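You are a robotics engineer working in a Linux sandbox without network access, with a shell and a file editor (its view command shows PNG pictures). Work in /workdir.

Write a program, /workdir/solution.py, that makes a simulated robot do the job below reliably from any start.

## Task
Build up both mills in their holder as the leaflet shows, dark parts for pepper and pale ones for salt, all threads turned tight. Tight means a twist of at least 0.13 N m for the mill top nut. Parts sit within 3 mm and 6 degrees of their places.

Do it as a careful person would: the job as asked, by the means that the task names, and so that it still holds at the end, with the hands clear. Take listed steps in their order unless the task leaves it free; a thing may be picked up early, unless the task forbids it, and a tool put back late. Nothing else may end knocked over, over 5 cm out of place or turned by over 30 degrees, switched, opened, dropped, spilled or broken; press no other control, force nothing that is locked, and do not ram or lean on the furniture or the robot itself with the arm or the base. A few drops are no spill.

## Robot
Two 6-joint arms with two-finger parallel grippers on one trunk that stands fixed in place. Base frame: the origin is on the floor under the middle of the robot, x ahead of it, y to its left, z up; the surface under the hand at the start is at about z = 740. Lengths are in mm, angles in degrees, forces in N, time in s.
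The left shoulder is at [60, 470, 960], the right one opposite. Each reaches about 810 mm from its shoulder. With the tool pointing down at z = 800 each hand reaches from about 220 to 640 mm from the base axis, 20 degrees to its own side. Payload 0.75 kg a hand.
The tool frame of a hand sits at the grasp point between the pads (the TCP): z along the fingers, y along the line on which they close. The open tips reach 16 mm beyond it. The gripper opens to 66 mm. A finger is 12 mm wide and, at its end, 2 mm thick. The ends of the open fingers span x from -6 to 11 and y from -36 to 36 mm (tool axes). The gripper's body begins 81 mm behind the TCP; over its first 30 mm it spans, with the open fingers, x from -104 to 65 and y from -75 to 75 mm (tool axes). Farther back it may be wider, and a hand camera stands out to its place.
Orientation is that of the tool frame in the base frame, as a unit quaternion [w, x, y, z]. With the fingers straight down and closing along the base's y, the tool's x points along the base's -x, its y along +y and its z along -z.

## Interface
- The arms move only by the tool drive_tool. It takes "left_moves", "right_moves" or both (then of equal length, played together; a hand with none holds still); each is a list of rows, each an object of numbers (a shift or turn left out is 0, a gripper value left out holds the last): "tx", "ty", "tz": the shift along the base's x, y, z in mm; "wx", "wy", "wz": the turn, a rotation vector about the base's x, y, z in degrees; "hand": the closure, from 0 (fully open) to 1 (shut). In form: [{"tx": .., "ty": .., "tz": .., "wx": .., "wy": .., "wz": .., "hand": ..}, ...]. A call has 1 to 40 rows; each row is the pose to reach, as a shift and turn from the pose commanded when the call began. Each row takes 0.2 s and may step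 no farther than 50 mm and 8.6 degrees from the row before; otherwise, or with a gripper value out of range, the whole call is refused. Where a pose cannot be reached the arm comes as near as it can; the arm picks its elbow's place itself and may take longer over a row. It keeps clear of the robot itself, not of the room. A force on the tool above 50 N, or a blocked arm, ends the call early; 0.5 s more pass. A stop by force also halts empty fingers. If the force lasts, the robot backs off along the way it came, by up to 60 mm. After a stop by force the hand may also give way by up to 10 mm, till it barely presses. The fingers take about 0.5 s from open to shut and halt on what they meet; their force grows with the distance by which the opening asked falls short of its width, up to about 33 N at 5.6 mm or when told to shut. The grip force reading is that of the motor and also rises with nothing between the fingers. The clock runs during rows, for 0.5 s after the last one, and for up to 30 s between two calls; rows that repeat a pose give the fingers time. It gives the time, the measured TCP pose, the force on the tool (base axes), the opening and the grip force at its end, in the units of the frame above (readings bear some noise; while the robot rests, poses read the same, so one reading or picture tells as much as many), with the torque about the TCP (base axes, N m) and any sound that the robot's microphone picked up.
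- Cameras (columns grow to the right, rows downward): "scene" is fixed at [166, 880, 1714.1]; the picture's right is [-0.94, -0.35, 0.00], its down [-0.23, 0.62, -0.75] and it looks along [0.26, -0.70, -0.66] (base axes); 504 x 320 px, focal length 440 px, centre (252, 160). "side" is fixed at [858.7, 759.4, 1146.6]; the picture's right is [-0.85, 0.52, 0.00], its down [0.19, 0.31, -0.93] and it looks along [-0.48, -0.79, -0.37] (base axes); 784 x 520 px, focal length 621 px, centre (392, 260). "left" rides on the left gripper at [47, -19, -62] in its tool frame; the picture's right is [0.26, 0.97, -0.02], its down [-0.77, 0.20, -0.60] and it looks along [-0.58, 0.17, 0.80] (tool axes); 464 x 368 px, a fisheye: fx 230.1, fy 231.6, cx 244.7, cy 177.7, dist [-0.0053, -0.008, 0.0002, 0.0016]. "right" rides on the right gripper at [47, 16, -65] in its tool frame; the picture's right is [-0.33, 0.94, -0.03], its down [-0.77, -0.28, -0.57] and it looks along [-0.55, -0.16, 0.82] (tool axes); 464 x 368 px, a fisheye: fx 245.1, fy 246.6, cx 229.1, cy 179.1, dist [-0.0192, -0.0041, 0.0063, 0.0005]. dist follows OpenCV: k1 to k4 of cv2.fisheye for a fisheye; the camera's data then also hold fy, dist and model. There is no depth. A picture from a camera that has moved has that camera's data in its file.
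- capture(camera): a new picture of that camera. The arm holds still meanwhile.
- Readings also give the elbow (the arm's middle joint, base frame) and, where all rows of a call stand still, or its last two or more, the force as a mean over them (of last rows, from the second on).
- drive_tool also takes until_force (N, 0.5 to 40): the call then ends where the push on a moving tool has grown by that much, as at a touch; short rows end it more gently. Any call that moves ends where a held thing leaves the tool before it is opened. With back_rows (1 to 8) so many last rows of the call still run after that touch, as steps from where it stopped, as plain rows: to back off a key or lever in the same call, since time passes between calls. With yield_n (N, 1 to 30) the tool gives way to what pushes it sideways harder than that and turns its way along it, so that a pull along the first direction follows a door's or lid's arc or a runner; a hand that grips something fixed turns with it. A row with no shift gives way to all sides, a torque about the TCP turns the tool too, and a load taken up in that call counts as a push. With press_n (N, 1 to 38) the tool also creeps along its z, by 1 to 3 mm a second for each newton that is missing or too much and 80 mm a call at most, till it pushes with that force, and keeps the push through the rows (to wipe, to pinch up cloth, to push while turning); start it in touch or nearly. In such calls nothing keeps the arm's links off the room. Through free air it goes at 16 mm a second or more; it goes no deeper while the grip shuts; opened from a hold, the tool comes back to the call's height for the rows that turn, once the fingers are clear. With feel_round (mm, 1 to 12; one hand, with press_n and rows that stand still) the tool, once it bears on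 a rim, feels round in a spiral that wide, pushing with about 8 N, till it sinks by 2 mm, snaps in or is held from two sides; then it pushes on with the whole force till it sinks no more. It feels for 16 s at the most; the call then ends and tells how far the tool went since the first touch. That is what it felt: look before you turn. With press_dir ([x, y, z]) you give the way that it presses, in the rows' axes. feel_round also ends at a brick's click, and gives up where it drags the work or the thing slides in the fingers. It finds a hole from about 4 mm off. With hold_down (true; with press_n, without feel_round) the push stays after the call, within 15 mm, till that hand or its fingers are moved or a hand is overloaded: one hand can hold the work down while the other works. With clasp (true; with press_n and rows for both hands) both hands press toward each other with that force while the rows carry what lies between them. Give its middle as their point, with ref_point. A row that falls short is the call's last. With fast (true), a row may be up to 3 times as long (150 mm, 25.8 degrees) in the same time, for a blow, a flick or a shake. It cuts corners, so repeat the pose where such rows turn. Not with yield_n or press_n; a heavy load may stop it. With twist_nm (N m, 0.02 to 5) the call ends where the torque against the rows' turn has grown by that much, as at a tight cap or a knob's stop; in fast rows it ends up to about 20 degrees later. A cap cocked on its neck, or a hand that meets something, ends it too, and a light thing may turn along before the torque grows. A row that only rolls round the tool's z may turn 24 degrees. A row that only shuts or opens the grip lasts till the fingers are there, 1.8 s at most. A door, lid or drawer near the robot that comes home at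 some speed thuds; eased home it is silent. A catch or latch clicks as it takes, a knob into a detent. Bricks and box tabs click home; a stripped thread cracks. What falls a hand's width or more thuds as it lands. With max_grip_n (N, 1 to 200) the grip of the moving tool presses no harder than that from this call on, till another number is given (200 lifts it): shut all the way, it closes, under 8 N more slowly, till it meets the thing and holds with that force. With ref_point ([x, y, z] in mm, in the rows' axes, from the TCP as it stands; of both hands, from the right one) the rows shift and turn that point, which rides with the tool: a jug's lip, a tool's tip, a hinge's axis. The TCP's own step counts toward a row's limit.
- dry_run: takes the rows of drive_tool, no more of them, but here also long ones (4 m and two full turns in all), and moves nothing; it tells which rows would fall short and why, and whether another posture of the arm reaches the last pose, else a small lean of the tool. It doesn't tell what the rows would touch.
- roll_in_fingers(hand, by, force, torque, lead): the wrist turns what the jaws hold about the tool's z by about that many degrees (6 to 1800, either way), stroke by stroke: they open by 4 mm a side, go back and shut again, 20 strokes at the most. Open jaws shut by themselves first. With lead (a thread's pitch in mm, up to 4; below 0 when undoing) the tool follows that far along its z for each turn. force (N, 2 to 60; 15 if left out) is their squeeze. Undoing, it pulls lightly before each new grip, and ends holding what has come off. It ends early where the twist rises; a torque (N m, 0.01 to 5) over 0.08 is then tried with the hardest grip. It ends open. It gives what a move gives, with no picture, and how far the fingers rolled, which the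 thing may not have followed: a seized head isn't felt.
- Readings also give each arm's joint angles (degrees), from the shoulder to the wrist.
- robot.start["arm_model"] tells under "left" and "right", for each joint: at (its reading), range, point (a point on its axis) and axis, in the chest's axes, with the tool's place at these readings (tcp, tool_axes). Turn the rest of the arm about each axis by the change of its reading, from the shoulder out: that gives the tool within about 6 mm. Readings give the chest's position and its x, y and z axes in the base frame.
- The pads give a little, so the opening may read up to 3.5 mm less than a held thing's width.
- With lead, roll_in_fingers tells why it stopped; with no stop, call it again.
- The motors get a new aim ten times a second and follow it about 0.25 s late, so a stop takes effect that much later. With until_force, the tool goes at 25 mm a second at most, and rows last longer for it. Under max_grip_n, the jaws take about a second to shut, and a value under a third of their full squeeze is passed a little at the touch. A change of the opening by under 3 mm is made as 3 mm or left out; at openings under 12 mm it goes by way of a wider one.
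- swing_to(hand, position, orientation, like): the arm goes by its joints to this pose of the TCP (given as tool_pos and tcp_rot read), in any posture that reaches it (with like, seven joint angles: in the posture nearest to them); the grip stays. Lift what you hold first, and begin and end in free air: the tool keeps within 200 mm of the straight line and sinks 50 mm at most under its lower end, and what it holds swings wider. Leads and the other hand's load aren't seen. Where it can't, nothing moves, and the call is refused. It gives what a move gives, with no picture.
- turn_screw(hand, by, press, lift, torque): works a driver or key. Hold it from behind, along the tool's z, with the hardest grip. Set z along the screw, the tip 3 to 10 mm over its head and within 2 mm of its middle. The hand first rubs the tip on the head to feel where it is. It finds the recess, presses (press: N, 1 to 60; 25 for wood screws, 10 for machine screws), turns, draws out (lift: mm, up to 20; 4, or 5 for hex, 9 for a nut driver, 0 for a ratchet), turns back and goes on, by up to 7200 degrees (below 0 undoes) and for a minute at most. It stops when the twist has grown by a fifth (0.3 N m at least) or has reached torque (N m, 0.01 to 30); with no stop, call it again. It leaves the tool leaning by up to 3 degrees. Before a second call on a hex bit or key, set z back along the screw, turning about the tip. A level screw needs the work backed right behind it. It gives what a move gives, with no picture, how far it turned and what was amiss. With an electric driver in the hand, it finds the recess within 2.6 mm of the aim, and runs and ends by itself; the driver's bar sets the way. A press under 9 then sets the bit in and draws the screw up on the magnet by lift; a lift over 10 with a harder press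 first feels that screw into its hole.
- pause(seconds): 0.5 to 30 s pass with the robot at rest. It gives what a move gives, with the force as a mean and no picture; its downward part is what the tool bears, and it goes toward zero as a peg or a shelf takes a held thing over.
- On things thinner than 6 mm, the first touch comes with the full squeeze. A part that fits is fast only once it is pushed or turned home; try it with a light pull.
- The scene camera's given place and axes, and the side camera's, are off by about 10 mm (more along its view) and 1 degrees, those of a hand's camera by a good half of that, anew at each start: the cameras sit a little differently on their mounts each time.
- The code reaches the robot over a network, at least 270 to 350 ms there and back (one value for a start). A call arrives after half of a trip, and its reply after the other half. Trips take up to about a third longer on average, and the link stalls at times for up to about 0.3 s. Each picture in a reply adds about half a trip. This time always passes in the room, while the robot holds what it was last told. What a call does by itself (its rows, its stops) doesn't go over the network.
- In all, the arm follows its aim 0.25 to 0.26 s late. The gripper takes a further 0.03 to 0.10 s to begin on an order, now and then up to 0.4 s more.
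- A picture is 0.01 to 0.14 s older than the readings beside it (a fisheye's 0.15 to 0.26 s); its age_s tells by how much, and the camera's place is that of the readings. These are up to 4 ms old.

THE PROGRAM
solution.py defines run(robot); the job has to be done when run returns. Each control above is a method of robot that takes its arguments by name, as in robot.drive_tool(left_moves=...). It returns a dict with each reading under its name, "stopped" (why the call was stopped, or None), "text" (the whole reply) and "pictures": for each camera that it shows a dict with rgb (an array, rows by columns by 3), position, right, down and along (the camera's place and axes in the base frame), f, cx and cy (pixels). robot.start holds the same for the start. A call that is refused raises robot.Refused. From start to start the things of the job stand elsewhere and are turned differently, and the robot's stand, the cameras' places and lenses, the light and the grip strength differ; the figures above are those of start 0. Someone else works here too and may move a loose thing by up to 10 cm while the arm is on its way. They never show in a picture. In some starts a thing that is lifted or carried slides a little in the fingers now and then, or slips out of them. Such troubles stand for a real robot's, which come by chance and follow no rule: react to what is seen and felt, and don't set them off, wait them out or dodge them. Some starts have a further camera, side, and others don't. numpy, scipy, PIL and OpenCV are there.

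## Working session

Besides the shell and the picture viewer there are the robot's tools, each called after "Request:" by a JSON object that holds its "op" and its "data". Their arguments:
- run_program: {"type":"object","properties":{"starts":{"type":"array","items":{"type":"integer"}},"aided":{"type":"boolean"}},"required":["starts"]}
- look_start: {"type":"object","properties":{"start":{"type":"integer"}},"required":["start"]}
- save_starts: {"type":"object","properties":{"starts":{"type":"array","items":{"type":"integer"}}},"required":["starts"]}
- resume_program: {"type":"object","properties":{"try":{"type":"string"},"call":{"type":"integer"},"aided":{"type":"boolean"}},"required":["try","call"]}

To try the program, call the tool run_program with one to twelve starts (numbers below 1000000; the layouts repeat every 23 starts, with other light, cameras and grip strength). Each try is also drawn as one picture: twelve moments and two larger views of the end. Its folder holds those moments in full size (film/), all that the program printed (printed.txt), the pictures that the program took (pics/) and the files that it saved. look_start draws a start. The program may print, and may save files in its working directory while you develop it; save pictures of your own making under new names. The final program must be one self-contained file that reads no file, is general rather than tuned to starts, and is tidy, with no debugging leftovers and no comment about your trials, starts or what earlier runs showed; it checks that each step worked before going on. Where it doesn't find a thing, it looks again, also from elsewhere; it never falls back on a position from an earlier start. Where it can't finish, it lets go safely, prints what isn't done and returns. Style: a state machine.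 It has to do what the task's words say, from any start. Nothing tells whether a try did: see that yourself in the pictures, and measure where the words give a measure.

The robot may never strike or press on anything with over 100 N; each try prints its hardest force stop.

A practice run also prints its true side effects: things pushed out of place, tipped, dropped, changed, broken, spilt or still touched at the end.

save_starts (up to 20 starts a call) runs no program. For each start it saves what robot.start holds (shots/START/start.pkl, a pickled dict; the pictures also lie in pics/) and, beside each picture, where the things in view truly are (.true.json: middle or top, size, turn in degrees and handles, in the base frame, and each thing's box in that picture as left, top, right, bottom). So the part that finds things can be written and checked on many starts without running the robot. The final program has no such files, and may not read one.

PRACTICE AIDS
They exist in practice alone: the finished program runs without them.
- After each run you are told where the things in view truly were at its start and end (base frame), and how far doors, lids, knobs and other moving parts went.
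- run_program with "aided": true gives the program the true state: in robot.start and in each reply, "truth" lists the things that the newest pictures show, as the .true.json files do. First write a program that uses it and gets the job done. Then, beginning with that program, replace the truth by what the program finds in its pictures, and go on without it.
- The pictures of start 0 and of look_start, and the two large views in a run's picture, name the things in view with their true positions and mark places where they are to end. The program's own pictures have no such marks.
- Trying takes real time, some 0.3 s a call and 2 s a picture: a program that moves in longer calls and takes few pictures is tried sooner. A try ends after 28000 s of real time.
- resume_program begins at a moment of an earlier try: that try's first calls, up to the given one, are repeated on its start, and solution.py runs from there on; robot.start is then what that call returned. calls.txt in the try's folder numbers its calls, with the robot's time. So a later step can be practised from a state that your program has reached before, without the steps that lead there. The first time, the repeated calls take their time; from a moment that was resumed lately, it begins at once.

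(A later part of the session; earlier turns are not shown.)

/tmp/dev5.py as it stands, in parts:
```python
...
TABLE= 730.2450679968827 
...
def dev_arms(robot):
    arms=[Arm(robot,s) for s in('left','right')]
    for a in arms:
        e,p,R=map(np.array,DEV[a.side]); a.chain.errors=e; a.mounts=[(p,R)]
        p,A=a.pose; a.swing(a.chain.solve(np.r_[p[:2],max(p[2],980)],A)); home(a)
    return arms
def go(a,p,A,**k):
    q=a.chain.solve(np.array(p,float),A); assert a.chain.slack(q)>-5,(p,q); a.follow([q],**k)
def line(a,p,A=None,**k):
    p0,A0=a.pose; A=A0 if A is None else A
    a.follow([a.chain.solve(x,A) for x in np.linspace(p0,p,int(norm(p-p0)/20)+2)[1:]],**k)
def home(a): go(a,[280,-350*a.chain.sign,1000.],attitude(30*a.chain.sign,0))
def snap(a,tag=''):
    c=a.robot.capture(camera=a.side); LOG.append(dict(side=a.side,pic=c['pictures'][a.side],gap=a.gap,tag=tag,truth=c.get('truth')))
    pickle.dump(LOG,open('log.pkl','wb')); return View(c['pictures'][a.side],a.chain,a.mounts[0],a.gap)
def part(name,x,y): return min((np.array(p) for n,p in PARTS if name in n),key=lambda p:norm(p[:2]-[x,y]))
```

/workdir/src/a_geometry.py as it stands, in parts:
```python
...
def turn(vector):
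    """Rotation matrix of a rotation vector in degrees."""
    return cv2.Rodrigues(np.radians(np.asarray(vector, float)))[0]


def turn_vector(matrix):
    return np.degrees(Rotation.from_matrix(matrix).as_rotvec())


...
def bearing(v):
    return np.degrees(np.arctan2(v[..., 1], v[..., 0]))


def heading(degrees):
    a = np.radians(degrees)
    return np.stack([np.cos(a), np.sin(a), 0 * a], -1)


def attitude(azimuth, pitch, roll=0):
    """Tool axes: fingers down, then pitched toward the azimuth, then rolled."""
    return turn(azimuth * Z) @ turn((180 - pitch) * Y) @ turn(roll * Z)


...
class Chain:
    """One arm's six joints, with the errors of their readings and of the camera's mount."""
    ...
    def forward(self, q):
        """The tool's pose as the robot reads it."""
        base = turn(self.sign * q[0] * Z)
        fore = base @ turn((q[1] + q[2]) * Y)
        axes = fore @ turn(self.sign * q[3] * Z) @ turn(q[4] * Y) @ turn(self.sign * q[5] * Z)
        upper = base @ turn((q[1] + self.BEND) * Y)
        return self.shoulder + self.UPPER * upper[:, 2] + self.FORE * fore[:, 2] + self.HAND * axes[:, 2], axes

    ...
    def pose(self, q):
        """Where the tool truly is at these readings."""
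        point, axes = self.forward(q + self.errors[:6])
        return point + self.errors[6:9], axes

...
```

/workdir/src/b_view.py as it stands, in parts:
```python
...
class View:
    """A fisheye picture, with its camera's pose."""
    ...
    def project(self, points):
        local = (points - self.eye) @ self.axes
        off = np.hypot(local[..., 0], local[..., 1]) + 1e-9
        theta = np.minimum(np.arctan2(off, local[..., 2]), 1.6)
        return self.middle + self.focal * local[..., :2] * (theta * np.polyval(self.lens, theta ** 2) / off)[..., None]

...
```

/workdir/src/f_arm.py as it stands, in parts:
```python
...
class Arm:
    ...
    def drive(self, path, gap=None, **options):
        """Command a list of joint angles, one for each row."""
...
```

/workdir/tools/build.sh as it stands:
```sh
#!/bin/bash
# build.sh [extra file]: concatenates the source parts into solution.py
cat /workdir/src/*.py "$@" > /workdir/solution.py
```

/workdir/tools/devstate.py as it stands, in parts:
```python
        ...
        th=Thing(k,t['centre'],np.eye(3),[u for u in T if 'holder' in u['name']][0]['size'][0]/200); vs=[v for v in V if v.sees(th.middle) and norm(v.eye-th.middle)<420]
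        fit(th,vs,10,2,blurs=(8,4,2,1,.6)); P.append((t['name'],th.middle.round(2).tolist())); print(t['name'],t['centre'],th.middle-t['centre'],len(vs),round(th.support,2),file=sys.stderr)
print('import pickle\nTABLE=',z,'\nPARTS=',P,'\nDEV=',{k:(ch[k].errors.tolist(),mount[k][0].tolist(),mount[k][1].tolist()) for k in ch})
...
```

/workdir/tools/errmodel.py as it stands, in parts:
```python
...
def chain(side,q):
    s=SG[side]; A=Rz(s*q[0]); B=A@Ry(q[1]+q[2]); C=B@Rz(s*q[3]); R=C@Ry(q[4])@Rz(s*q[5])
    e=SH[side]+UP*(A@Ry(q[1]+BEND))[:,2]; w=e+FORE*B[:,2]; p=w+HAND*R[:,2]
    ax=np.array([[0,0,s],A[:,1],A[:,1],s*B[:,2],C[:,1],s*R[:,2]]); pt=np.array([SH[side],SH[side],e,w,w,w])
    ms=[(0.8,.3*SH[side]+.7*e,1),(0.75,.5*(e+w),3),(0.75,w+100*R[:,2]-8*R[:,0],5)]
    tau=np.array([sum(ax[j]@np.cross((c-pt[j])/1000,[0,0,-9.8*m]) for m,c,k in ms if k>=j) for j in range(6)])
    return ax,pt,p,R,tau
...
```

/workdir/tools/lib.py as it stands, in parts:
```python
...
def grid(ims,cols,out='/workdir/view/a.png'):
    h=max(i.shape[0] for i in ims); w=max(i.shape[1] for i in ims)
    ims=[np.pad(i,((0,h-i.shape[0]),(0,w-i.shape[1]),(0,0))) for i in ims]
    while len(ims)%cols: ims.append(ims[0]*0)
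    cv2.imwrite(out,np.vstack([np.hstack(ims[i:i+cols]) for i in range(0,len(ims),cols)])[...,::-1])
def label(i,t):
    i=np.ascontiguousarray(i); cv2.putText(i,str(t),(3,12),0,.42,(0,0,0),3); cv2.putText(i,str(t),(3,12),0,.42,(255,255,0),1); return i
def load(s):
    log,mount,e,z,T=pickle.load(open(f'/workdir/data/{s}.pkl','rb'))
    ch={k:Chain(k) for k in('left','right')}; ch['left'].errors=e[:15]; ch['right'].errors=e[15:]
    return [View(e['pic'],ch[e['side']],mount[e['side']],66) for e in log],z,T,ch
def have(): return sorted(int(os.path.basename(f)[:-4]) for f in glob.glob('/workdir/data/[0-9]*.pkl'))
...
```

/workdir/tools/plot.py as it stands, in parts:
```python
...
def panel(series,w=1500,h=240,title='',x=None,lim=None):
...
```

View /workdir/start0/pics/000_side.png

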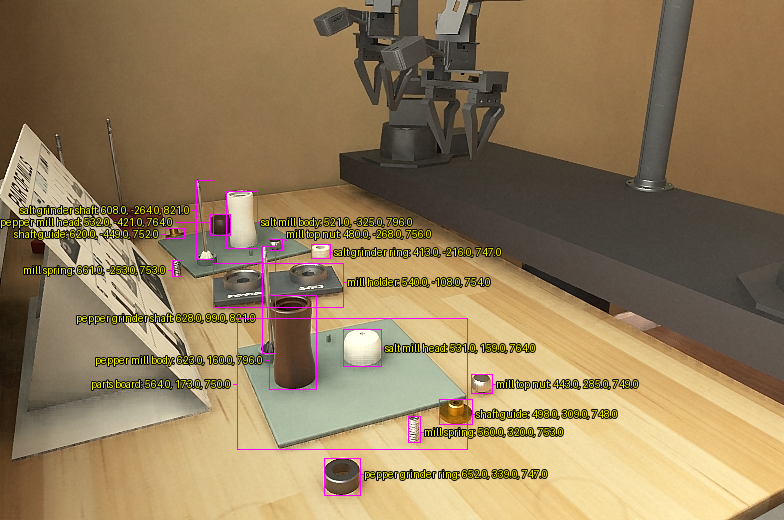

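```bash
cd /workdir && cat tools/exp_run.py tools/fake.py; cat /tmp/dev5.py | head -5 | cut -c1-1500; python3 - <<'E'
import sys; sys.path.insert(0,'tools')
from lib import *
for s in have():
    log,mount,e,z,T=pickle.load(open(f'/workdir/data/{s}.pkl','rb'))
    h=[t for t in T if 'holder' in t['name']][0]
    print(s, np.round(h['centre']), h['yaw'], [ (t['name'][:14],np.round(t['centre'][:2]).tolist()) for t in T if 'shaft' in t['name'] and 'guide' not in t['name']])
print(T)
E
```

```text
def run(robot):
    L,R=dev_arms(robot)
    for a,name,x,y,az in((L,'spring',448,342,15),(L,'guide',434,165,0),(L,'body',561,306,-50),(L,'head',561,173,0),(R,'nut',434,-246,-5),(R,'ring',415,-412,-25),(R,'head',552,-393,40),(R,'holder',512,-58,0)):
        if name=='holder': c=np.array([516,-110,TABLE+30]); h=0; r=35
        else: c=part(name,x,y); h=SHAPES[name].height/2; r=SHAPES[name].radius
        A=attitude(az,38); p=c-heading(az)*(r+12)+Z*max(0,26-h)
        go(a,np.r_[p[:2],950],A); line(a,p); snap(a,name); line(a,p+30*Z); snap(a,name); line(a,np.r_[p[:2],950])
        if x<450 or y<-300 or name=='body':
            for roll in(0,90):
                A=attitude(az,5,roll*a.chain.sign); p=c+Z*(h+28)-A[:,0]*10
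                go(a,np.r_[p[:2],950],A); line(a,p); snap(a,name); line(a,np.r_[p[:2],950])
        if name=='holder':
            for roll in(0,90,150):
                A=attitude(35,20,roll); p=c+Z*45-A[:,0]*20
                go(a,np.r_[p[:2],950],A); line(a,p); snap(a,name); line(a,np.r_[p[:2],950])
        home(a)
# dry check of an experiment: perfect kinematic robot
import sys,pickle,numpy as np,runpy,os
from exp_base import rv,q2R,R2q
g=runpy.run_path('/workdir/solution.py')
class Fake:
    def __init__(s):
        s.start=pickle.load(open('/workdir/shots/5/start.pkl','rb')); s.st={k:v for k,v in s.start.items() if k!='pictures'}; s.st['text']='time_s'; s.st['stopped']=None; s.n=0
    def drive_tool(s,left_moves=None,right_moves=None,**kw):
        for side,m in(('left',left_moves),('right',right_moves)):
            if not m: continue
            r=m[-1]; s.st[side+'_tool_pos']=list(np.array(s.st[side+'_tool_pos'])+[r.get(k,0) for k in('tx','ty','tz')])
            s.st[side+'_tcp_rot']=R2q(rv([r.get(k,0) for k in('wx','wy','wz')])@q2R(s.st[side+'_tcp_rot']))
        return dict(s.st)
    def swing_to(s,hand,position,orientation,**kw):
        s.st[hand+'_tool_pos']=position; s.st[hand+'_tcp_rot']=orientation; return dict(s.st)
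    def pause(s,seconds): return dict(s.st)
    def roll_in_fingers(s,**kw): return dict(s.st)
    def capture(s,camera): return s.start
f=Fake(); os.chdir('/tmp'); g['run'](f); print('ok')
import pickle
TABLE= 730.2450679968827 
PARTS= [('pepper grinder shaft', [607.86, -288.05, 822.6]), ('pepper grinder ring', [410.68, -415.01, 745.57]), ('mill spring', [445.24, 340.16, 744.66]), ('pepper mill body', [558.18, 303.79, 788.83]), ('shaft guide', [430.92, 162.86, 746.77]), ('pepper mill head', [547.7, -395.7, 757.59]), ('salt grinder shaft', [619.02, 138.69, 815.44]), ('salt grinder ring', [616.21, -205.17, 737.16]), ('mill spring', [519.16, -292.34, 753.48]), ('salt mill body', [501.13, -242.41, 789.19]), ('shaft guide', [632.41, 257.01, 745.59]), ('salt mill head', [558.36, 170.78, 759.06]), ('mill top nut', [562.42, 237.17, 750.44]), ('mill top nut', [430.15, -249.05, 748.29])] 
DEV= {'left': ([-0.47075915990761114, 0.2325183569876728, 0.12008036854973625, 1.9163412493436542, 0.9944326553793099, -2.259329122070543, 2.160744477864338, -0.010459560728754914, 1.4232515008134334, 0.457824649059464, -0.21907346010805537, 0.02961140093433862, -2.22676310733932, 2.980291262558458, -0.39331161444052964], [47.26878605376227, -8.605094148503749, -62.94906051482451], [[0.3420747609614733, -0.7441235217103854, -0.573816209557106], [0.9393664645069009, 0.2863894060875384, 0.18860475455468442], [0.023989649287907422, -0.6035406303789003, 0.7969712693748017]]), 'right': ([0.5111041313070549, 0.5491930359342625, -0.6643023841533848, -2.4156596179877785, 1.6690446373617749, -1.658376294915443, -2.1478694455658025, 0.016540041008112686, -1.4214097738063634, -0.22957927088166796, 0.09958749082355765, -0.13179432925744528, -5.5591594707912755, 3.8697337310256597, -4.668032178826067], [51.21168239391483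, 20.835405257037262, -61.9883011072235], [[-0.17058326601499912, -0.7780909361320529, -0.6045459820930088], [0.985176423588157, -0.12339074103675625, -0.11917272939917073], [0.01813184385836261, -0.6159133219338127, 0.787605241286998]])}

0 [ 540. -108.  754.] 165.0 [('pepper grinder', [628.0, 99.0]), ('salt grinder s', [608.0, -264.0])]
1 [517. -44. 761.] -20.0 [('pepper grinder', [583.0, 161.0]), ('salt grinder s', [630.0, -208.0])]
2 [514. -52. 764.] 133.0 [('pepper grinder', [604.0, -206.0]), ('salt grinder s', [617.0, 160.0])]
3 [494. -87. 745.] 32.0 [('pepper grinder', [582.0, 99.0]), ('salt grinder s', [586.0, -276.0])]
5 [512. -58. 746.] -82.0 [('pepper grinder', [612.0, -284.0]), ('salt grinder s', [622.0, 142.0])]
7 [540. -50. 753.] -3.0 [('pepper grinder', [583.0, 180.0]), ('salt grinder s', [620.0, -187.0])]
8 [552. -46. 759.] 120.0 [('pepper grinder', [634.0, 120.0]), ('salt grinder s', [593.0, -248.0])]
10 [557. -28. 755.] -61.0 [('pepper grinder', [575.0, 144.0]), ('salt grinder s', [633.0, -209.0])]
13 [518. -84. 756.] -172.0 [('pepper grinder', [595.0, 124.0]), ('salt grinder s', [684.0, -281.0])]
16 [503. -99. 745.] 152.0 [('pepper grinder', [664.0, 83.0]), ('salt grinder s', [624.0, -326.0])]
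17 [ 595. -204.  760.] -20.0 [('pepper grinder', [620.0, -345.0]), ('salt grinder s', [642.0, -5.0])]
19 [537. -53. 749.] -152.0 [('pepper grinder', [640.0, -216.0]), ('salt grinder s', [634.0, 175.0])]
[{'name': 'mill holder', 'centre': [537.0, -53.0, 749.0], 'size': [198.0, 94.0, 28.0], 'yaw': -152.0, 'tilt': 0, 'foot_top_z': [735.0, 763.0]}, {'name': 'pepper grinder shaft', 'centre': [640.0, -216.0, 817.0], 'size': [24.0, 24.0, 149.0], 'yaw': 25.0, 'tilt': 0, 'foot_top_z': [742.0, 892.0]}, {'name': 'pepper grinder ring', 'centre': [465.0, 169.0, 750.0], 'size': [33.0, 33.0, 15.0], 'yaw': 170.0, 'tilt': 0, 'foot_top_z': [742.0, 757.0]}, {'name': 'mill spring', 'centre': [557.0, 263.0, 756.0], 'size': [11.0, 11.0, 26.0], 'yaw': -137.0, 'tilt': 0, 'foot_top_z': [742.0, 769.0]}, {'name': 'pepper mill body', 'centre': [649.0, 316.0, 792.0], 'size': [47.0, 47.0, 99.0], 'yaw': -16.0, 'tilt': 0, 'foot_top_z': [742.0, 841.0]}, {'name': 'shaft guide', 'centre': [660.0, 403.0, 743.0], 'size': [35.0, 35.0, 16.0], 'yaw': -101.0, 'tilt': 0, 'foot_top_z': [735.0, 751.0]}, {'name': 'pepper mill head', 'centre': [541.0, -388.0, 759.0], 'size': [46.0, 46.0, 34.0], 'yaw': 48.0, 'tilt': 0, 'foot_top_z': [742.0, 776.0]}, {'name': 'salt grinder shaft', 'centre': [634.0, 175.0, 817.0], 'size': [24.0, 24.0, 149.0], 'yaw': 70.0, 'tilt': 0, 'foot_top_z': [742.0, 892.0]}, {'name': 'salt grinder ring', 'centre': [700.0, -250.0, 746.0], 'size': [33.0, 33.0, 15.0], 'yaw': -29.0, 'tilt': 14, 'foot_top_z': [733.0, 759.0]}, {'name': 'mill spring', 'centre': [452.0, -324.0, 748.0], 'size': [11.0, 11.0, 26.0], 'yaw': -37.0, 'tilt': 0, 'foot_top_z': [735.0, 761.0]}, {'name': 'salt mill body', 'centre': [616.0, -326.0, 792.0], 'size': [47.0, 47.0, 99.0], 'yaw': 23.0, 'tilt': 0, 'foot_top_z': [742.0, 841.0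]}, {'name': 'shaft guide', 'centre': [471.0, -235.0, 750.0], 'size': [35.0, 35.0, 16.0], 'yaw': 163.0, 'tilt': 0, 'foot_top_z': [742.0, 758.0]}, {'name': 'salt mill head', 'centre': [491.0, 249.0, 759.0], 'size': [46.0, 46.0, 34.0], 'yaw': 133.0, 'tilt': 0, 'foot_top_z': [742.0, 776.0]}, {'name': 'mill top nut', 'centre': [582.0, 399.0, 744.0], 'size': [24.0, 24.0, 17.0], 'yaw': -176.0, 'tilt': 0, 'foot_top_z': [735.0, 752.0]}, {'name': 'mill top nut', 'centre': [586.0, -218.0, 751.0], 'size': [24.0, 24.0, 17.0], 'yaw': -94.0, 'tilt': 0, 'foot_top_z': [742.0, 760.0]}, {'name': 'parts board', 'centre': [564.0, 244.0, 745.0], 'size': [217.0, 221.0, 21.0], 'yaw': -93.0, 'tilt': 0, 'foot_top_z': [735.0, 756.0]}, {'name': 'parts board', 'centre': [580.0, -294.0, 745.0], 'size': [217.0, 221.0, 21.0], 'yaw': -79.0, 'tilt': 0, 'foot_top_z': [735.0, 756.0]}, {'name': 'mill leaflet', 'centre': [839.0, -52.0, 867.0], 'size': [420.0, 193.0, 265.0], 'yaw': -91.0, 'tilt': 0, 'foot_top_z': [735.0, 1000.0]}]
```

```bash
cd /workdir && sed -i 's/th.support/th.margin/' tools/devstate.py && python3 - <<'E'
import sys; sys.path.insert(0,'tools')
from lib import *
log,mount,e,z,T=pickle.load(open(f'/workdir/data/5.pkl','rb'))
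print([t for t in T if 'holder' in t['name'] or 'grinder shaft' in t['name']])
F=pickle.load(open('data/found5.pkl','rb'))
for f in F:
    if f[0] in('holder','shaft'): print(f[0],f[1],bearing(f[2][:,0]),f[3],f[4])
print(z,e)
E
cd tools && python3 devstate.py 5 > /tmp/dev5.py 2>/dev/null; head -3 /tmp/dev5.py | cut -c1-200; head -12 ../runs/013_start5/calls.txt; ls ../runs/013_start5
```

```text
[{'name': 'mill holder', 'centre': [512.0, -58.0, 746.0], 'size': [209.0, 99.0, 30.0], 'yaw': -82.0, 'tilt': 0, 'foot_top_z': [731.0, 761.0]}, {'name': 'pepper grinder shaft', 'centre': [612.0, -284.0, 818.0], 'size': [25.0, 25.0, 158.0], 'yaw': 159.0, 'tilt': 0, 'foot_top_z': [739.0, 897.0]}, {'name': 'salt grinder shaft', 'centre': [622.0, 142.0, 818.0], 'size': [25.0, 25.0, 158.0], 'yaw': -30.0, 'tilt': 0, 'foot_top_z': [739.0, 897.0]}]
holder [507.69 -61.32 729.68] -82.50398256295719 1.0478075269109122 None
shaft [619.04 138.72 815.59] -8.876566746753417e-05 1.0478075269416192 salt
shaft [ 607.78 -288.18  815.94] -0.0005186569673512385 1.0478075267643105 pepper
730.2450679968827 [-0.47  0.23  0.12  1.92  0.99 -2.26  2.16 -0.01  1.42  0.46 -0.22  0.03 -2.23  2.98 -0.39  0.51  0.55 -0.66 -2.42  1.67 -1.66 -2.15  0.02 -1.42 -0.23  0.1  -0.13 -5.56  3.87 -4.67]
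import pickle
TABLE= 730.2450679968827 
PARTS= [('pepper grinder shaft', [607.91, -288.18, 815.85]), ('pepper grinder ring', [410.77, -415.03, 745.95]), ('mill spring', [445.13, 340.2, 744.55]), ('pepper mill body', [558.17, 303.91, 789.53]
1 0.9 s swing_to
2 3.7 s drive_tool
3 4.8 s swing_to
4 7.4 s drive_tool
5 10.6 s drive_tool
6 13.8 s drive_tool
7 14.1 s capture
8 15.7 s drive_tool
9 16.0 s capture
10 19.0 s drive_tool
11 21.2 s drive_tool
12 24.1 s drive_tool
calls.txt
film
film.png
log.pkl
pics
printed.txt
solution.py
```

```bash
cd /workdir && cat > tools/exp_run.py <<'E'
PINCH=np.array([3,0,12.])
def run(robot):
    L,R=dev_arms(robot); k=1.046
    c=part('shaft',608,-288); g=c+Z*(127-75.45)*k
    A=attitude(5,30); p=g-A@PINCH
    go(R,p+60*Z,A,gap=30); line(R,p+25*Z); snap(R,'hover'); line(R,p); line(R,p); print(R.pose[0]-p)
    R.drive([R.command]*2,0); print(R.gap)
    line(R,p+130*Z); snap(R,'held')
    foot=np.array([330,-30,TABLE+170.])
    for az in (65,):
        A=attitude(az,30); go(R,foot+127*k*Z-A@PINCH,A)
    for pitch,dz in((60,-5),(80,-20)):
        B=attitude(-60,pitch); go(L,foot-heading(-60)*45+dz*Z,B); snap(L,'foot')
    B=attitude(-60,40); go(L,foot-heading(-60)*45+0*Z,B); snap(L,'foot')
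    snap(R,'held')
    home(L)
E
cd tools && ./build.sh /tmp/dev5.py exp_run.py && python3 fake.py
```

```text
[0.57 1.06 1.88]
66.0Traceback (most recent call last):
  File "/workdir/tools/fake.py", line 19, in <module>
    f=Fake(); os.chdir('/tmp'); g['run'](f); print('ok')
                                ~~~~~~~~^^^
  File "/workdir/solution.py", line 756, in run
    B=attitude(-60,pitch); go(L,foot-heading(-60)*45+dz*Z,B); snap(L,'foot')
                           ~~^^^^^^^^^^^^^^^^^^^^^^^^^^^^^^^
  File "/workdir/solution.py", line 734, in go
    q=a.chain.solve(np.array(p,float),A); assert a.chain.slack(q)>-5,(p,q); a.follow([q],**k)
                                                 ^^^^^^^^^^^^^^^^^^^
AssertionError: (array([307.5 ,   8.97, 895.25]), array([  63.43,   19.17,  120.34, -174.4 ,   19.  ,  176.67]))
```

Request:
{"op": "run_program", "data": {"starts": [5], "aided": true}}

```text
start 5: the program crashed; ended at 23 s after 13 calls; force stops 0; side effects: mills shaft pepper is still touched; picture: runs/014_start5/film.png
truly, at the start (base frame, mm): mill holder middle [512.0, -58.0, 746.0], turned -82.0 degrees; pepper grinder shaft middle [612.0, -284.0, 818.0], turned 159.0 degrees; pepper grinder ring middle [415.0, -412.0, 747.0], turned 97.0 degrees; mill spring middle [448.0, 342.0, 745.0], turned -91.0 degrees; pepper mill body middle [561.0, 306.0, 792.0], turned -24.0 degrees; shaft guide middle [434.0, 165.0, 748.0], turned -140.0 degrees; pepper mill head middle [552.0, -393.0, 757.0], turned 127.0 degrees; salt grinder shaft middle [622.0, 142.0, 818.0], turned -30.0 degrees; salt grinder ring middle [620.0, -202.0, 739.0], turned -46.0 degrees; mill spring middle [524.0, -289.0, 753.0], turned -73.0 degrees; salt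 mill body middle [504.0, -240.0, 792.0], turned 28.0 degrees; shaft guide middle [635.0, 259.0, 748.0], turned -159.0 degrees; salt mill head middle [561.0, 173.0, 757.0], turned 160.0 degrees; mill top nut middle [564.0, 237.0, 749.0], turned -170.0 degrees; mill top nut middle [434.0, -246.0, 749.0], turned 71.0 degrees; parts board middle [542.0, 208.0, 742.0], turned -88.0 degrees
truly, at the end (base frame, mm): mill holder middle [512.0, -58.0, 746.0], turned -82.0 degrees; pepper grinder shaft middle [331.0, -24.0, 975.0], turned -139.0 degrees; pepper grinder ring middle [415.0, -412.0, 747.0], turned 97.0 degrees; mill spring middle [448.0, 342.0, 745.0], turned -91.0 degrees; pepper mill body middle [561.0, 306.0, 792.0], turned -24.0 degrees; shaft guide middle [434.0, 165.0, 748.0], turned -140.0 degrees; pepper mill head middle [552.0, -393.0, 757.0], turned 127.0 degrees; salt grinder shaft middle [622.0, 142.0, 818.0], turned -30.0 degrees; salt grinder ring middle [620.0, -202.0, 739.0], turned -46.0 degrees; mill spring middle [524.0, -289.0, 753.0], turned -73.0 degrees; salt mill body middle [504.0, -240.0, 792.0], turned 28.0 degrees; shaft guide middle [635.0, 259.0, 748.0], turned -159.0 degrees; salt mill head middle [561.0, 173.0, 757.0], turned 160.0 degrees; mill top nut middle [564.0, 237.0, 749.0], turned -170.0 degrees; mill top nut middle [434.0, -246.0, 749.0], turned 71.0 degrees; parts board middle [542.0, 208.0, 742.0], turned -88.0 degrees
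[-0.42 -0.36  0.39]
4.9
Traceback (most recent call last):
  File "solution.py", line 756, in run
    B=attitude(-60,pitch); go(L,foot-heading(-60)*45+dz*Z,B); snap(L,'foot')
                           ~~^^^^^^^^^^^^^^^^^^^^^^^^^^^^^^^
  File "solution.py", line 734, in go
    q=a.chain.solve(np.array(p,float),A); assert a.chain.slack(q)>-5,(p,q); a.follow([q],**k)
                                                 ^^^^^^^^^^^^^^^^^^^
AssertionError: (array([307.5 ,   8.97, 895.25]), array([  63.43,   19.17,  120.34, -174.4 ,   19.  ,  176.67]))
```

```bash
cd /workdir/tools && sed -i 's/foot=np.array(\[330,-30,TABLE+170.\])/foot=np.array([470,-60,TABLE+140.])/; s/heading(-60)/heading(-25)/g; s/attitude(-60,/attitude(-25,/g; s/((60,-5),(80,-20))/((55,-10),(75,-25))/' exp_run.py && ./build.sh /tmp/dev5.py exp_run.py && python3 fake.py
```

```text
[0.57 1.06 1.88]
66.0
ok
```

Request:
{"op": "run_program", "data": {"starts": [5], "aided": true}}

```text
start 5: the program ran to its end; ended at 38 s after 21 calls; force stops 0; side effects: mills shaft pepper is still touched; picture: runs/015_start5/film.png
truly, at the start (base frame, mm): mill holder middle [512.0, -58.0, 746.0], turned -82.0 degrees; pepper grinder shaft middle [612.0, -284.0, 818.0], turned 159.0 degrees; pepper grinder ring middle [415.0, -412.0, 747.0], turned 97.0 degrees; mill spring middle [448.0, 342.0, 745.0], turned -91.0 degrees; pepper mill body middle [561.0, 306.0, 792.0], turned -24.0 degrees; shaft guide middle [434.0, 165.0, 748.0], turned -140.0 degrees; pepper mill head middle [552.0, -393.0, 757.0], turned 127.0 degrees; salt grinder shaft middle [622.0, 142.0, 818.0], turned -30.0 degrees; salt grinder ring middle [620.0, -202.0, 739.0], turned -46.0 degrees; mill spring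 middle [524.0, -289.0, 753.0], turned -73.0 degrees; salt mill body middle [504.0, -240.0, 792.0], turned 28.0 degrees; shaft guide middle [635.0, 259.0, 748.0], turned -159.0 degrees; salt mill head middle [561.0, 173.0, 757.0], turned 160.0 degrees; mill top nut middle [564.0, 237.0, 749.0], turned -170.0 degrees; mill top nut middle [434.0, -246.0, 749.0], turned 71.0 degrees; parts board middle [542.0, 208.0, 742.0], turned -88.0 degrees
truly, at the end (base frame, mm): mill holder middle [512.0, -58.0, 746.0], turned -82.0 degrees; pepper grinder shaft middle [474.0, -51.0, 952.0], turned -139.0 degrees; pepper grinder ring middle [415.0, -412.0, 747.0], turned 97.0 degrees; mill spring middle [448.0, 342.0, 745.0], turned -91.0 degrees; pepper mill body middle [561.0, 306.0, 792.0], turned -24.0 degrees; shaft guide middle [434.0, 165.0, 748.0], turned -140.0 degrees; pepper mill head middle [552.0, -393.0, 757.0], turned 127.0 degrees; salt grinder shaft middle [622.0, 142.0, 818.0], turned -30.0 degrees; salt grinder ring middle [620.0, -202.0, 739.0], turned -46.0 degrees; mill spring middle [524.0, -289.0, 753.0], turned -73.0 degrees; salt mill body middle [504.0, -240.0, 792.0], turned 28.0 degrees; shaft guide middle [635.0, 259.0, 748.0], turned -159.0 degrees; salt mill head middle [561.0, 173.0, 757.0], turned 160.0 degrees; mill top nut middle [564.0, 237.0, 749.0], turned -170.0 degrees; mill top nut middle [434.0, -246.0, 749.0], turned 71.0 degrees; mill leaflet middle [784.0, -109.0, 864.0], turned -88.0 degrees
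[-2.17 -0.84 -3.24]
4.9
```

```bash
cd /workdir && python3 - <<'E'
import sys; sys.path.insert(0,'tools')
from lib import *
L=pickle.load(open('runs/015_start5/log.pkl','rb'))
grid([label(np.asarray(e['pic']['rgb'],np.uint8)[::-1,::-1],e['tag']) for e in L],3)
for e in L: print([t for t in e['truth'] if 'pepper grinder shaft' in t['name']])
E
```

```text
[{'name': 'pepper grinder shaft', 'centre': [612.0, -284.0, 818.0], 'size': [25.0, 25.0, 158.0], 'yaw': 159.0, 'tilt': 0, 'foot_top_z': [739.0, 897.0]}]
[{'name': 'pepper grinder shaft', 'centre': [615.0, -283.0, 945.0], 'size': [25.0, 25.0, 158.0], 'yaw': 160.0, 'tilt': 0, 'foot_top_z': [866.0, 1024.0]}]
[{'name': 'pepper grinder shaft', 'centre': [474.0, -51.0, 952.0], 'size': [25.0, 25.0, 158.0], 'yaw': -139.0, 'tilt': 2, 'foot_top_z': [873.0, 1031.0]}]
[{'name': 'pepper grinder shaft', 'centre': [474.0, -51.0, 952.0], 'size': [25.0, 25.0, 158.0], 'yaw': -139.0, 'tilt': 2, 'foot_top_z': [873.0, 1031.0]}]
[{'name': 'pepper grinder shaft', 'centre': [474.0, -51.0, 952.0], 'size': [25.0, 25.0, 158.0], 'yaw': -139.0, 'tilt': 2, 'foot_top_z': [873.0, 1031.0]}]
[{'name': 'pepper grinder shaft', 'centre': [474.0, -51.0, 952.0], 'size': [25.0, 25.0, 158.0], 'yaw': -139.0, 'tilt': 2, 'foot_top_z': [873.0, 1031.0]}]
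```

View /workdir/view/a.png

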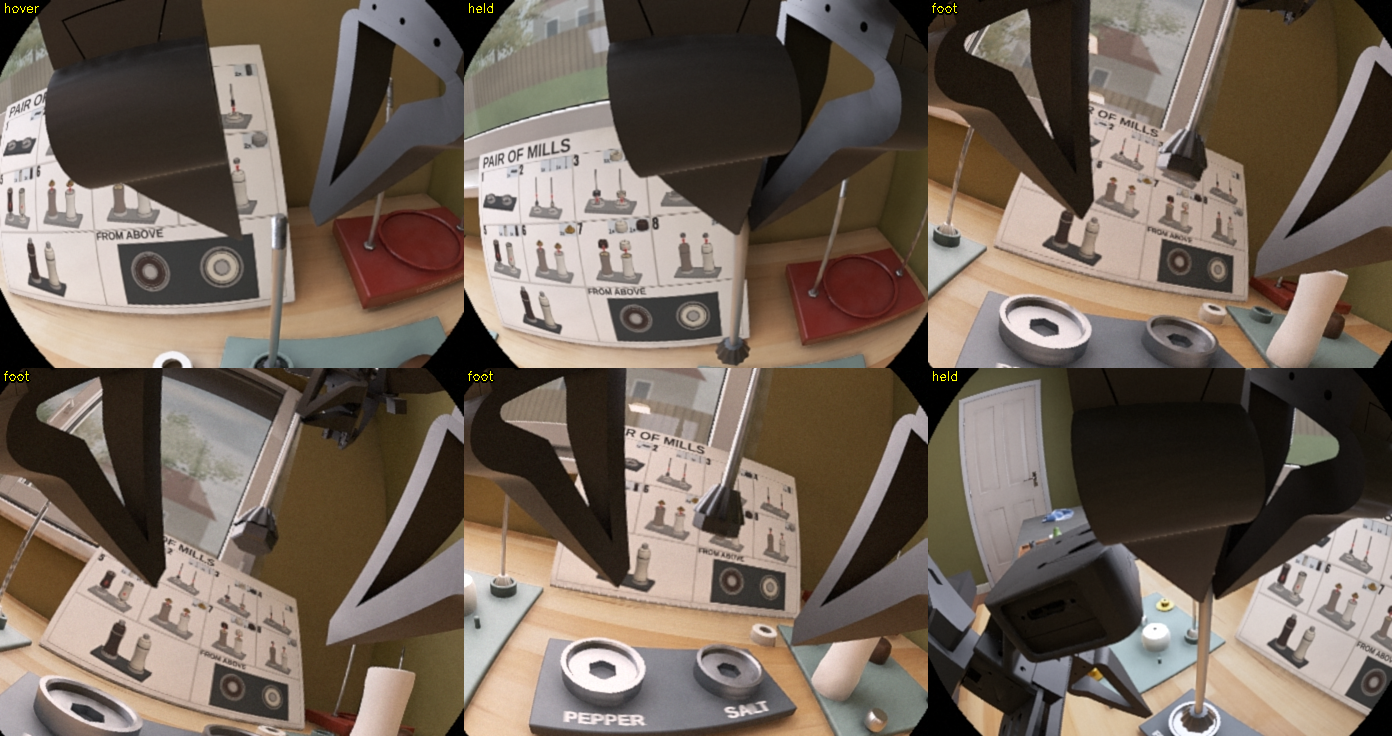

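```bash
cd /workdir && python3 - <<'E'
import sys; sys.path.insert(0,'tools')
from lib import *
L=pickle.load(open('runs/015_start5/log.pkl','rb'))
o=[]
for i,(x,y) in ((2,(256,155)),(3,(254,163)),(4,(256,143))):
    im=np.asarray(L[i]['pic']['rgb'],np.uint8)[::-1,::-1][y-40:y+40,x-40:x+40]
    o.append(cv2.resize(np.uint8(255*(im/255)**.55),None,fx=5,fy=5,interpolation=cv2.INTER_CUBIC))
grid(o,3)
E
```

```text
(no output)
```

View /workdir/view/a.png

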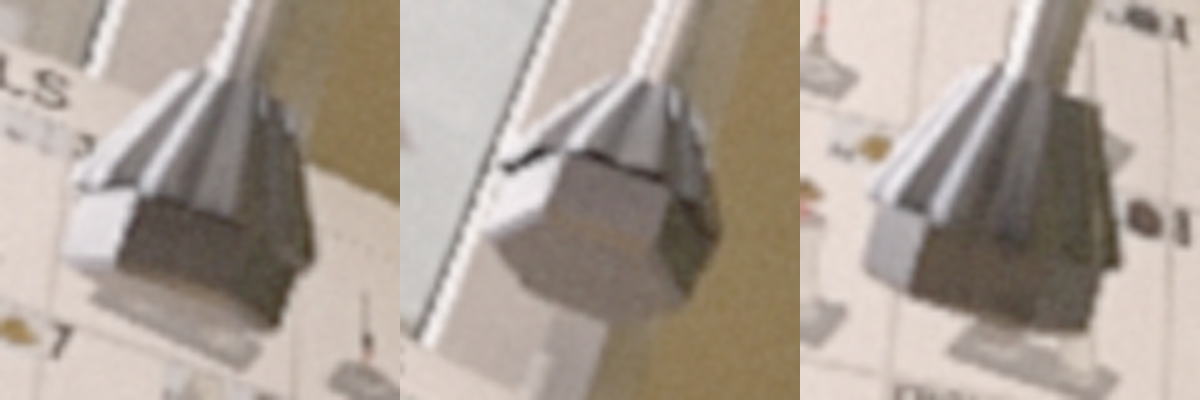

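```bash
cd /workdir && cat > /tmp/hex.py <<'E'
import sys; sys.path.insert(0,'tools')
from lib import *
from scipy.optimize import least_squares
V,z,T,ch=load(5); mount={v.chain.side:v.mount for v in V}
L=pickle.load(open('runs/015_start5/log.pkl','rb'))
W=[View(e['pic'],ch[e['side']],mount[e['side']],e['gap']) for e in L]
org={2:(256,155),3:(254,163),4:(256,143)}
def px(i,x,y):
    x=(x-400*(i-2)+.5)/5-.5+org[i][0]-40; y=(y+.5)/5-.5+org[i][1]-40
    return np.array([463-x,367-y])
# view, corner number, level, pixel
obs=[(3,0,0,480,232),(3,1,0,547,208),(3,2,0,652,232),(3,3,0,687,297),(3,4,0,615,320),(3,5,0,515,283),(3,1,1,566,157),(3,2,1,667,182),
(2,0,0,62,252),(2,1,0,117,263),(2,2,0,213,290),(2,3,0,276,328),(2,1,1,139,200),(4,0,0,864,268),(4,1,0,913,297),(4,2,0,1015,325),(4,3,0,1087,331),(4,1,1,925,232)]
def res(x):
    R=turn([x[6],x[7],0])
    return np.concatenate([W[i].project(x[:3]+R@(x[3]*heading(x[4]+60*c)+Z*x[5]*l))-px(i,u,v) for i,c,l,u,v in obs])
r=least_squares(res,[470,-56,872,11,90,7,0,0]); print(r.x,res(r.x).std(),'AF',r.x[3]*3**.5/1.045,'h',r.x[5]/1.045, (r.x[4]+139)%60)
E
python3 /tmp/hex.py; sed -n 1,12p tools/prof.py
```

```text
[470.73 -50.64 872.81  10.73  70.8    5.93   0.42   0.81] 1.1098296902506637 AF 17.786400052163952 h 5.670681294762706 29.799158873834244
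from lib import *
exec(open('/tmp/dev5.py').read())
V,z,T,ch=load(5); mount={v.chain.side:v.mount for v in V}
L=pickle.load(open('/workdir/runs/013_start5/log.pkl','rb'))
W={}
for e in L: W.setdefault((e['tag'],e['side']),[]).append(View(e['pic'],ch[e['side']],mount[e['side']],66))
if __name__=='__main__':
  print([(e['tag'],[t['centre'] for t in e['truth'] if t['name']=='pepper mill head']) for e in L[-11:]])
  ims=[]
  for name,side,x,y,zz in(('spring','left',448,342,0),('guide','left',434,165,7.3),('body','left',561,306,7.3),('head','left',561,173,7.3),('nut','right',434,-246,7.3),('ring','right',415,-412,7.3)):
    vs=W[name,side]; th=Thing(name,part(name,x,y),np.eye(3),1.045); fit(th,vs,5,0,blurs=(6,3,2,1)); print(name,th.middle-Z*(z+th.shape.height*1.045/2),th.support)
    th.middle[2]=z+zz+th.shape.height*1.045/2
```

```bash
cd /workdir && cat > tools/exp_run.py <<'E'
def run(robot):
    L,R=dev_arms(robot); rng=np.random.default_rng(1); D=[]
    for a,p,A in((R,[330,0,800],attitude(60,40)),(R,[330,0,900],attitude(60,0)),(R,[640,-300,950],attitude(15,30)),(L,[330,0,900],attitude(-60,20))):
        p=np.array(p,float); go(a,p+60*Z,A); line(a,p); c0=a.command.copy(); rec=[(a.command,a.q)]
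        amp=np.array([.8,1.6,1.3,1,1,1.]); mid=c0-np.array([0,.7,.4,0,0,0])
        for t in np.r_[np.linspace(.5,1,4),np.linspace(1,-1,15)[1:],np.linspace(-1,1,15)[1:],-.6,-.7,-1,.6,.7,1,1,1]:
            a.drive([mid+t*amp]*2); rec.append((a.command,a.q))
        D.append(rec); line(a,np.r_[p[:2],980]); home(a)
    pickle.dump(D,open('log.pkl','wb'))
E
cd tools && ./build.sh /tmp/dev5.py exp_run.py && python3 fake.py; cat plot.py | head -30
```

```text
import cv2,numpy as np
COL=[(0,0,220),(0,150,0),(220,0,0),(0,140,200),(200,0,200),(0,0,0),(150,150,0)]
def panel(series,w=1500,h=240,title='',x=None,lim=None):
    im=np.full((h,w,3),255,np.uint8); S=np.array(series,float); lo,hi=lim or (np.nanmin(S),np.nanmax(S)); hi+=1e-9
    x=np.arange(S.shape[1]) if x is None else np.array(x)
    X=50+(x-x.min())/(np.ptp(x))*(w-60); Y=lambda v:h-10-(v-lo)/(hi-lo)*(h-20)
    st=10**np.floor(np.log10((hi-lo)/2)); st*=5 if (hi-lo)/st>16 else 2 if (hi-lo)/st>8 else 1
    for v in np.arange(np.ceil(lo/st),np.floor(hi/st)+1)*st:
        cv2.line(im,(45,int(Y(v))),(w,int(Y(v))),(220,220,220)); cv2.putText(im,'%g'%round(v,4),(0,int(Y(v))+4),0,.4,(0,0,0))
    for s,c in zip(S,COL):
        P=np.c_[X,Y(s)].astype(np.int32); cv2.polylines(im,[P],False,c,1,cv2.LINE_AA)
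        for p in P: cv2.circle(im,tuple(map(int,p)),1,c,-1)
    cv2.putText(im,title,(60,14),0,.5,(0,0,0)); return imTraceback (most recent call last):
  File "/workdir/tools/fake.py", line 19, in <module>
    f=Fake(); os.chdir('/tmp'); g['run'](f); print('ok')
                                ~~~~~~~~^^^
  File "/workdir/solution.py", line 747, in run
    p=np.array(p,float); go(a,p+60*Z,A); line(a,p); c0=a.command.copy(); rec=[(a.command,a.q)]
                         ~~^^^^^^^^^^^^
  File "/workdir/solution.py", line 734, in go
    q=a.chain.solve(np.array(p,float),A); assert a.chain.slack(q)>-5,(p,q); a.follow([q],**k)
                                                 ^^^^^^^^^^^^^^^^^^^
AssertionError: (array([330.,   0., 860.]), array([ 59.39,  24.94, 104.61,   2.75,   8.9 ,   1.25]))
```

```bash
cd /workdir/tools && sed -i 's/attitude(60,40)/attitude(20,40)/' exp_run.py && ./build.sh /tmp/dev5.py exp_run.py && python3 fake.py
```

```text
ok
```

Request:
{"op": "run_program", "data": {"starts": [5], "aided": true}}

```text
start 5: the program ran to its end; ended at 247 s after 180 calls; force stops 0; side effects: none; picture: runs/016_start5/film.png
truly, at the start (base frame, mm): mill holder middle [512.0, -58.0, 746.0], turned -82.0 degrees; pepper grinder shaft middle [612.0, -284.0, 818.0], turned 159.0 degrees; pepper grinder ring middle [415.0, -412.0, 747.0], turned 97.0 degrees; mill spring middle [448.0, 342.0, 745.0], turned -91.0 degrees; pepper mill body middle [561.0, 306.0, 792.0], turned -24.0 degrees; shaft guide middle [434.0, 165.0, 748.0], turned -140.0 degrees; pepper mill head middle [552.0, -393.0, 757.0], turned 127.0 degrees; salt grinder shaft middle [622.0, 142.0, 818.0], turned -30.0 degrees; salt grinder ring middle [620.0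, -202.0, 739.0], turned -46.0 degrees; mill spring middle [524.0, -289.0, 753.0], turned -73.0 degrees; salt mill body middle [504.0, -240.0, 792.0], turned 28.0 degrees; shaft guide middle [635.0, 259.0, 748.0], turned -159.0 degrees; salt mill head middle [561.0, 173.0, 757.0], turned 160.0 degrees; mill top nut middle [564.0, 237.0, 749.0], turned -170.0 degrees; mill top nut middle [434.0, -246.0, 749.0], turned 71.0 degrees; parts board middle [542.0, 208.0, 742.0], turned -88.0 degrees
truly, at the end (base frame, mm): mill holder middle [512.0, -58.0, 746.0], turned -82.0 degrees; pepper grinder shaft middle [612.0, -284.0, 818.0], turned 159.0 degrees; pepper grinder ring middle [415.0, -412.0, 747.0], turned 97.0 degrees; mill spring middle [448.0, 342.0, 745.0], turned -91.0 degrees; pepper mill body middle [561.0, 306.0, 792.0], turned -24.0 degrees; shaft guide middle [434.0, 165.0, 748.0], turned -140.0 degrees; pepper mill head middle [552.0, -393.0, 757.0], turned 127.0 degrees; salt grinder shaft middle [622.0, 142.0, 818.0], turned -30.0 degrees; salt grinder ring middle [620.0, -202.0, 739.0], turned -46.0 degrees; mill spring middle [524.0, -289.0, 753.0], turned -73.0 degrees; salt mill body middle [504.0, -240.0, 792.0], turned 28.0 degrees; shaft guide middle [635.0, 259.0, 748.0], turned -159.0 degrees; salt mill head middle [561.0, 173.0, 757.0], turned 160.0 degrees; mill top nut middle [564.0, 237.0, 749.0], turned -170.0 degrees; mill top nut middle [434.0, -246.0, 749.0], turned 71.0 degrees; parts board middle [521.0, -336.0, 742.0], turned -102.0 degrees
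```

```bash
cd /workdir && python3 - <<'E'
import sys; sys.path.insert(0,'tools')
from lib import *
from plot import panel
D=pickle.load(open('runs/016_start5/log.pkl','rb'))
o=[]
for rec in D:
    c,q=np.array(rec).transpose(1,0,2)
    o.append(np.hstack([panel((q-c).T,w=700,h=240,title='q-c'),panel((q-q[0]).T,w=700,h=240,title='q')]))
cv2.imwrite('view/a.png',np.vstack(o))
E
```

```text
(no output)
```

View /workdir/view/a.png

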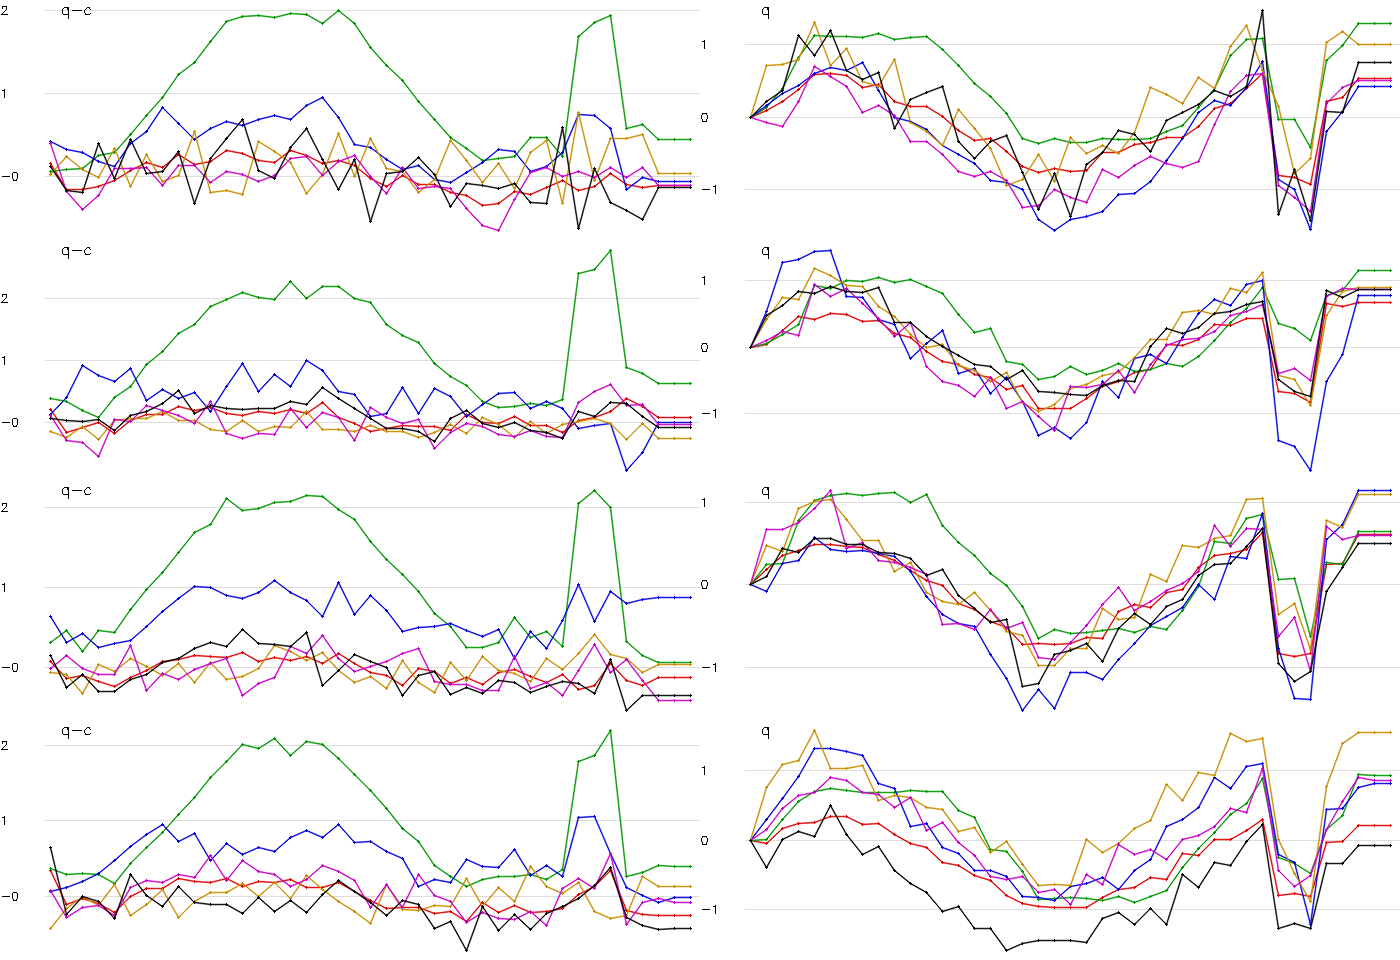

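```bash
cd /workdir && python3 - <<'E'
import sys; sys.path.insert(0,'tools')
from lib import *
for f in sorted(glob.glob('runs/*/*.pkl')):
    if '012' in f and 'start5' not in f: continue
    L=pickle.load(open(f,'rb')); e=L[0] if isinstance(L,(list,tuple)) else L
    print(f,len(L),type(e), list(e.keys())[:12] if isinstance(e,dict) else '')
D=pickle.load(open('runs/016_start5/log.pkl','rb'))
from plot import panel
o=[]
for rec,s in zip(D,('right',)*3+('left',)):
    ch=Chain(s); c,q=np.array(rec).transpose(1,0,2)
    P=np.array([ch.forward(x)[0] for x in q]); R=np.array([turn_vector(ch.forward(x)[1]@ch.forward(y)[1].T) for x,y in zip(q,c)])
    B=turn(ch.sign*q[0,0]*Z)
    o.append(np.hstack([panel(((P-P[0])@B).T,w=700,h=200,title='p'),panel((R@B).T,w=700,h=200,title='rot lag')]))
cv2.imwrite('view/a.png',np.vstack(o))
E
```

```text
runs/005_start2/cal.pkl 4 <class 'list'> 
runs/005_start2/log.pkl 153 <class 'dict'> ['side', 'cp', 'cR', 'read']
runs/005_start2/m.pkl 20545 <class 'numpy.ndarray'> 
runs/005_start2/sfm.pkl 5 <class 'list'> 
runs/005_start5/cal.pkl 4 <class 'list'> 
runs/005_start5/log.pkl 153 <class 'dict'> ['side', 'cp', 'cR', 'read']
runs/005_start5/m.pkl 21533 <class 'numpy.ndarray'> 
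runs/005_start5/sfm.pkl 5 <class 'list'> 
runs/006_start5/log.pkl 69 <class 'dict'> ['side', 'cp', 'cR', 'read']
runs/007_start5/out.pkl 344 <class 'tuple'> 
runs/008_start5/out.pkl 170 <class 'tuple'> 
runs/009_start5/log.pkl 19 <class 'dict'> ['side', 'cp', 'cR', 'read']
runs/010_start5/log.pkl 169 <class 'dict'> ['side', 'cp', 'cR', 'read']
runs/011_start5/log.pkl 26 <class 'dict'> ['side', 'cp', 'cR', 'read']
runs/012_start5/survey.pkl 2 <class 'dict'> ['stopped', 'text', 'time_s', 'left_tool_pos', 'left_tcp_rot', 'left_contact_force', 'left_moment', 'left_finger_gap', 'left_finger_force', 'left_joint angles', 'left_elbow', 'right_tool_pos']
runs/013_start5/log.pkl 31 <class 'dict'> ['side', 'pic', 'gap', 'tag', 'truth']
runs/014_start5/log.pkl 2 <class 'dict'> ['side', 'pic', 'gap', 'tag', 'truth']
runs/015_start5/log.pkl 6 <class 'dict'> ['side', 'pic', 'gap', 'tag', 'truth']
runs/016_start5/log.pkl 4 <class 'list'> 
```

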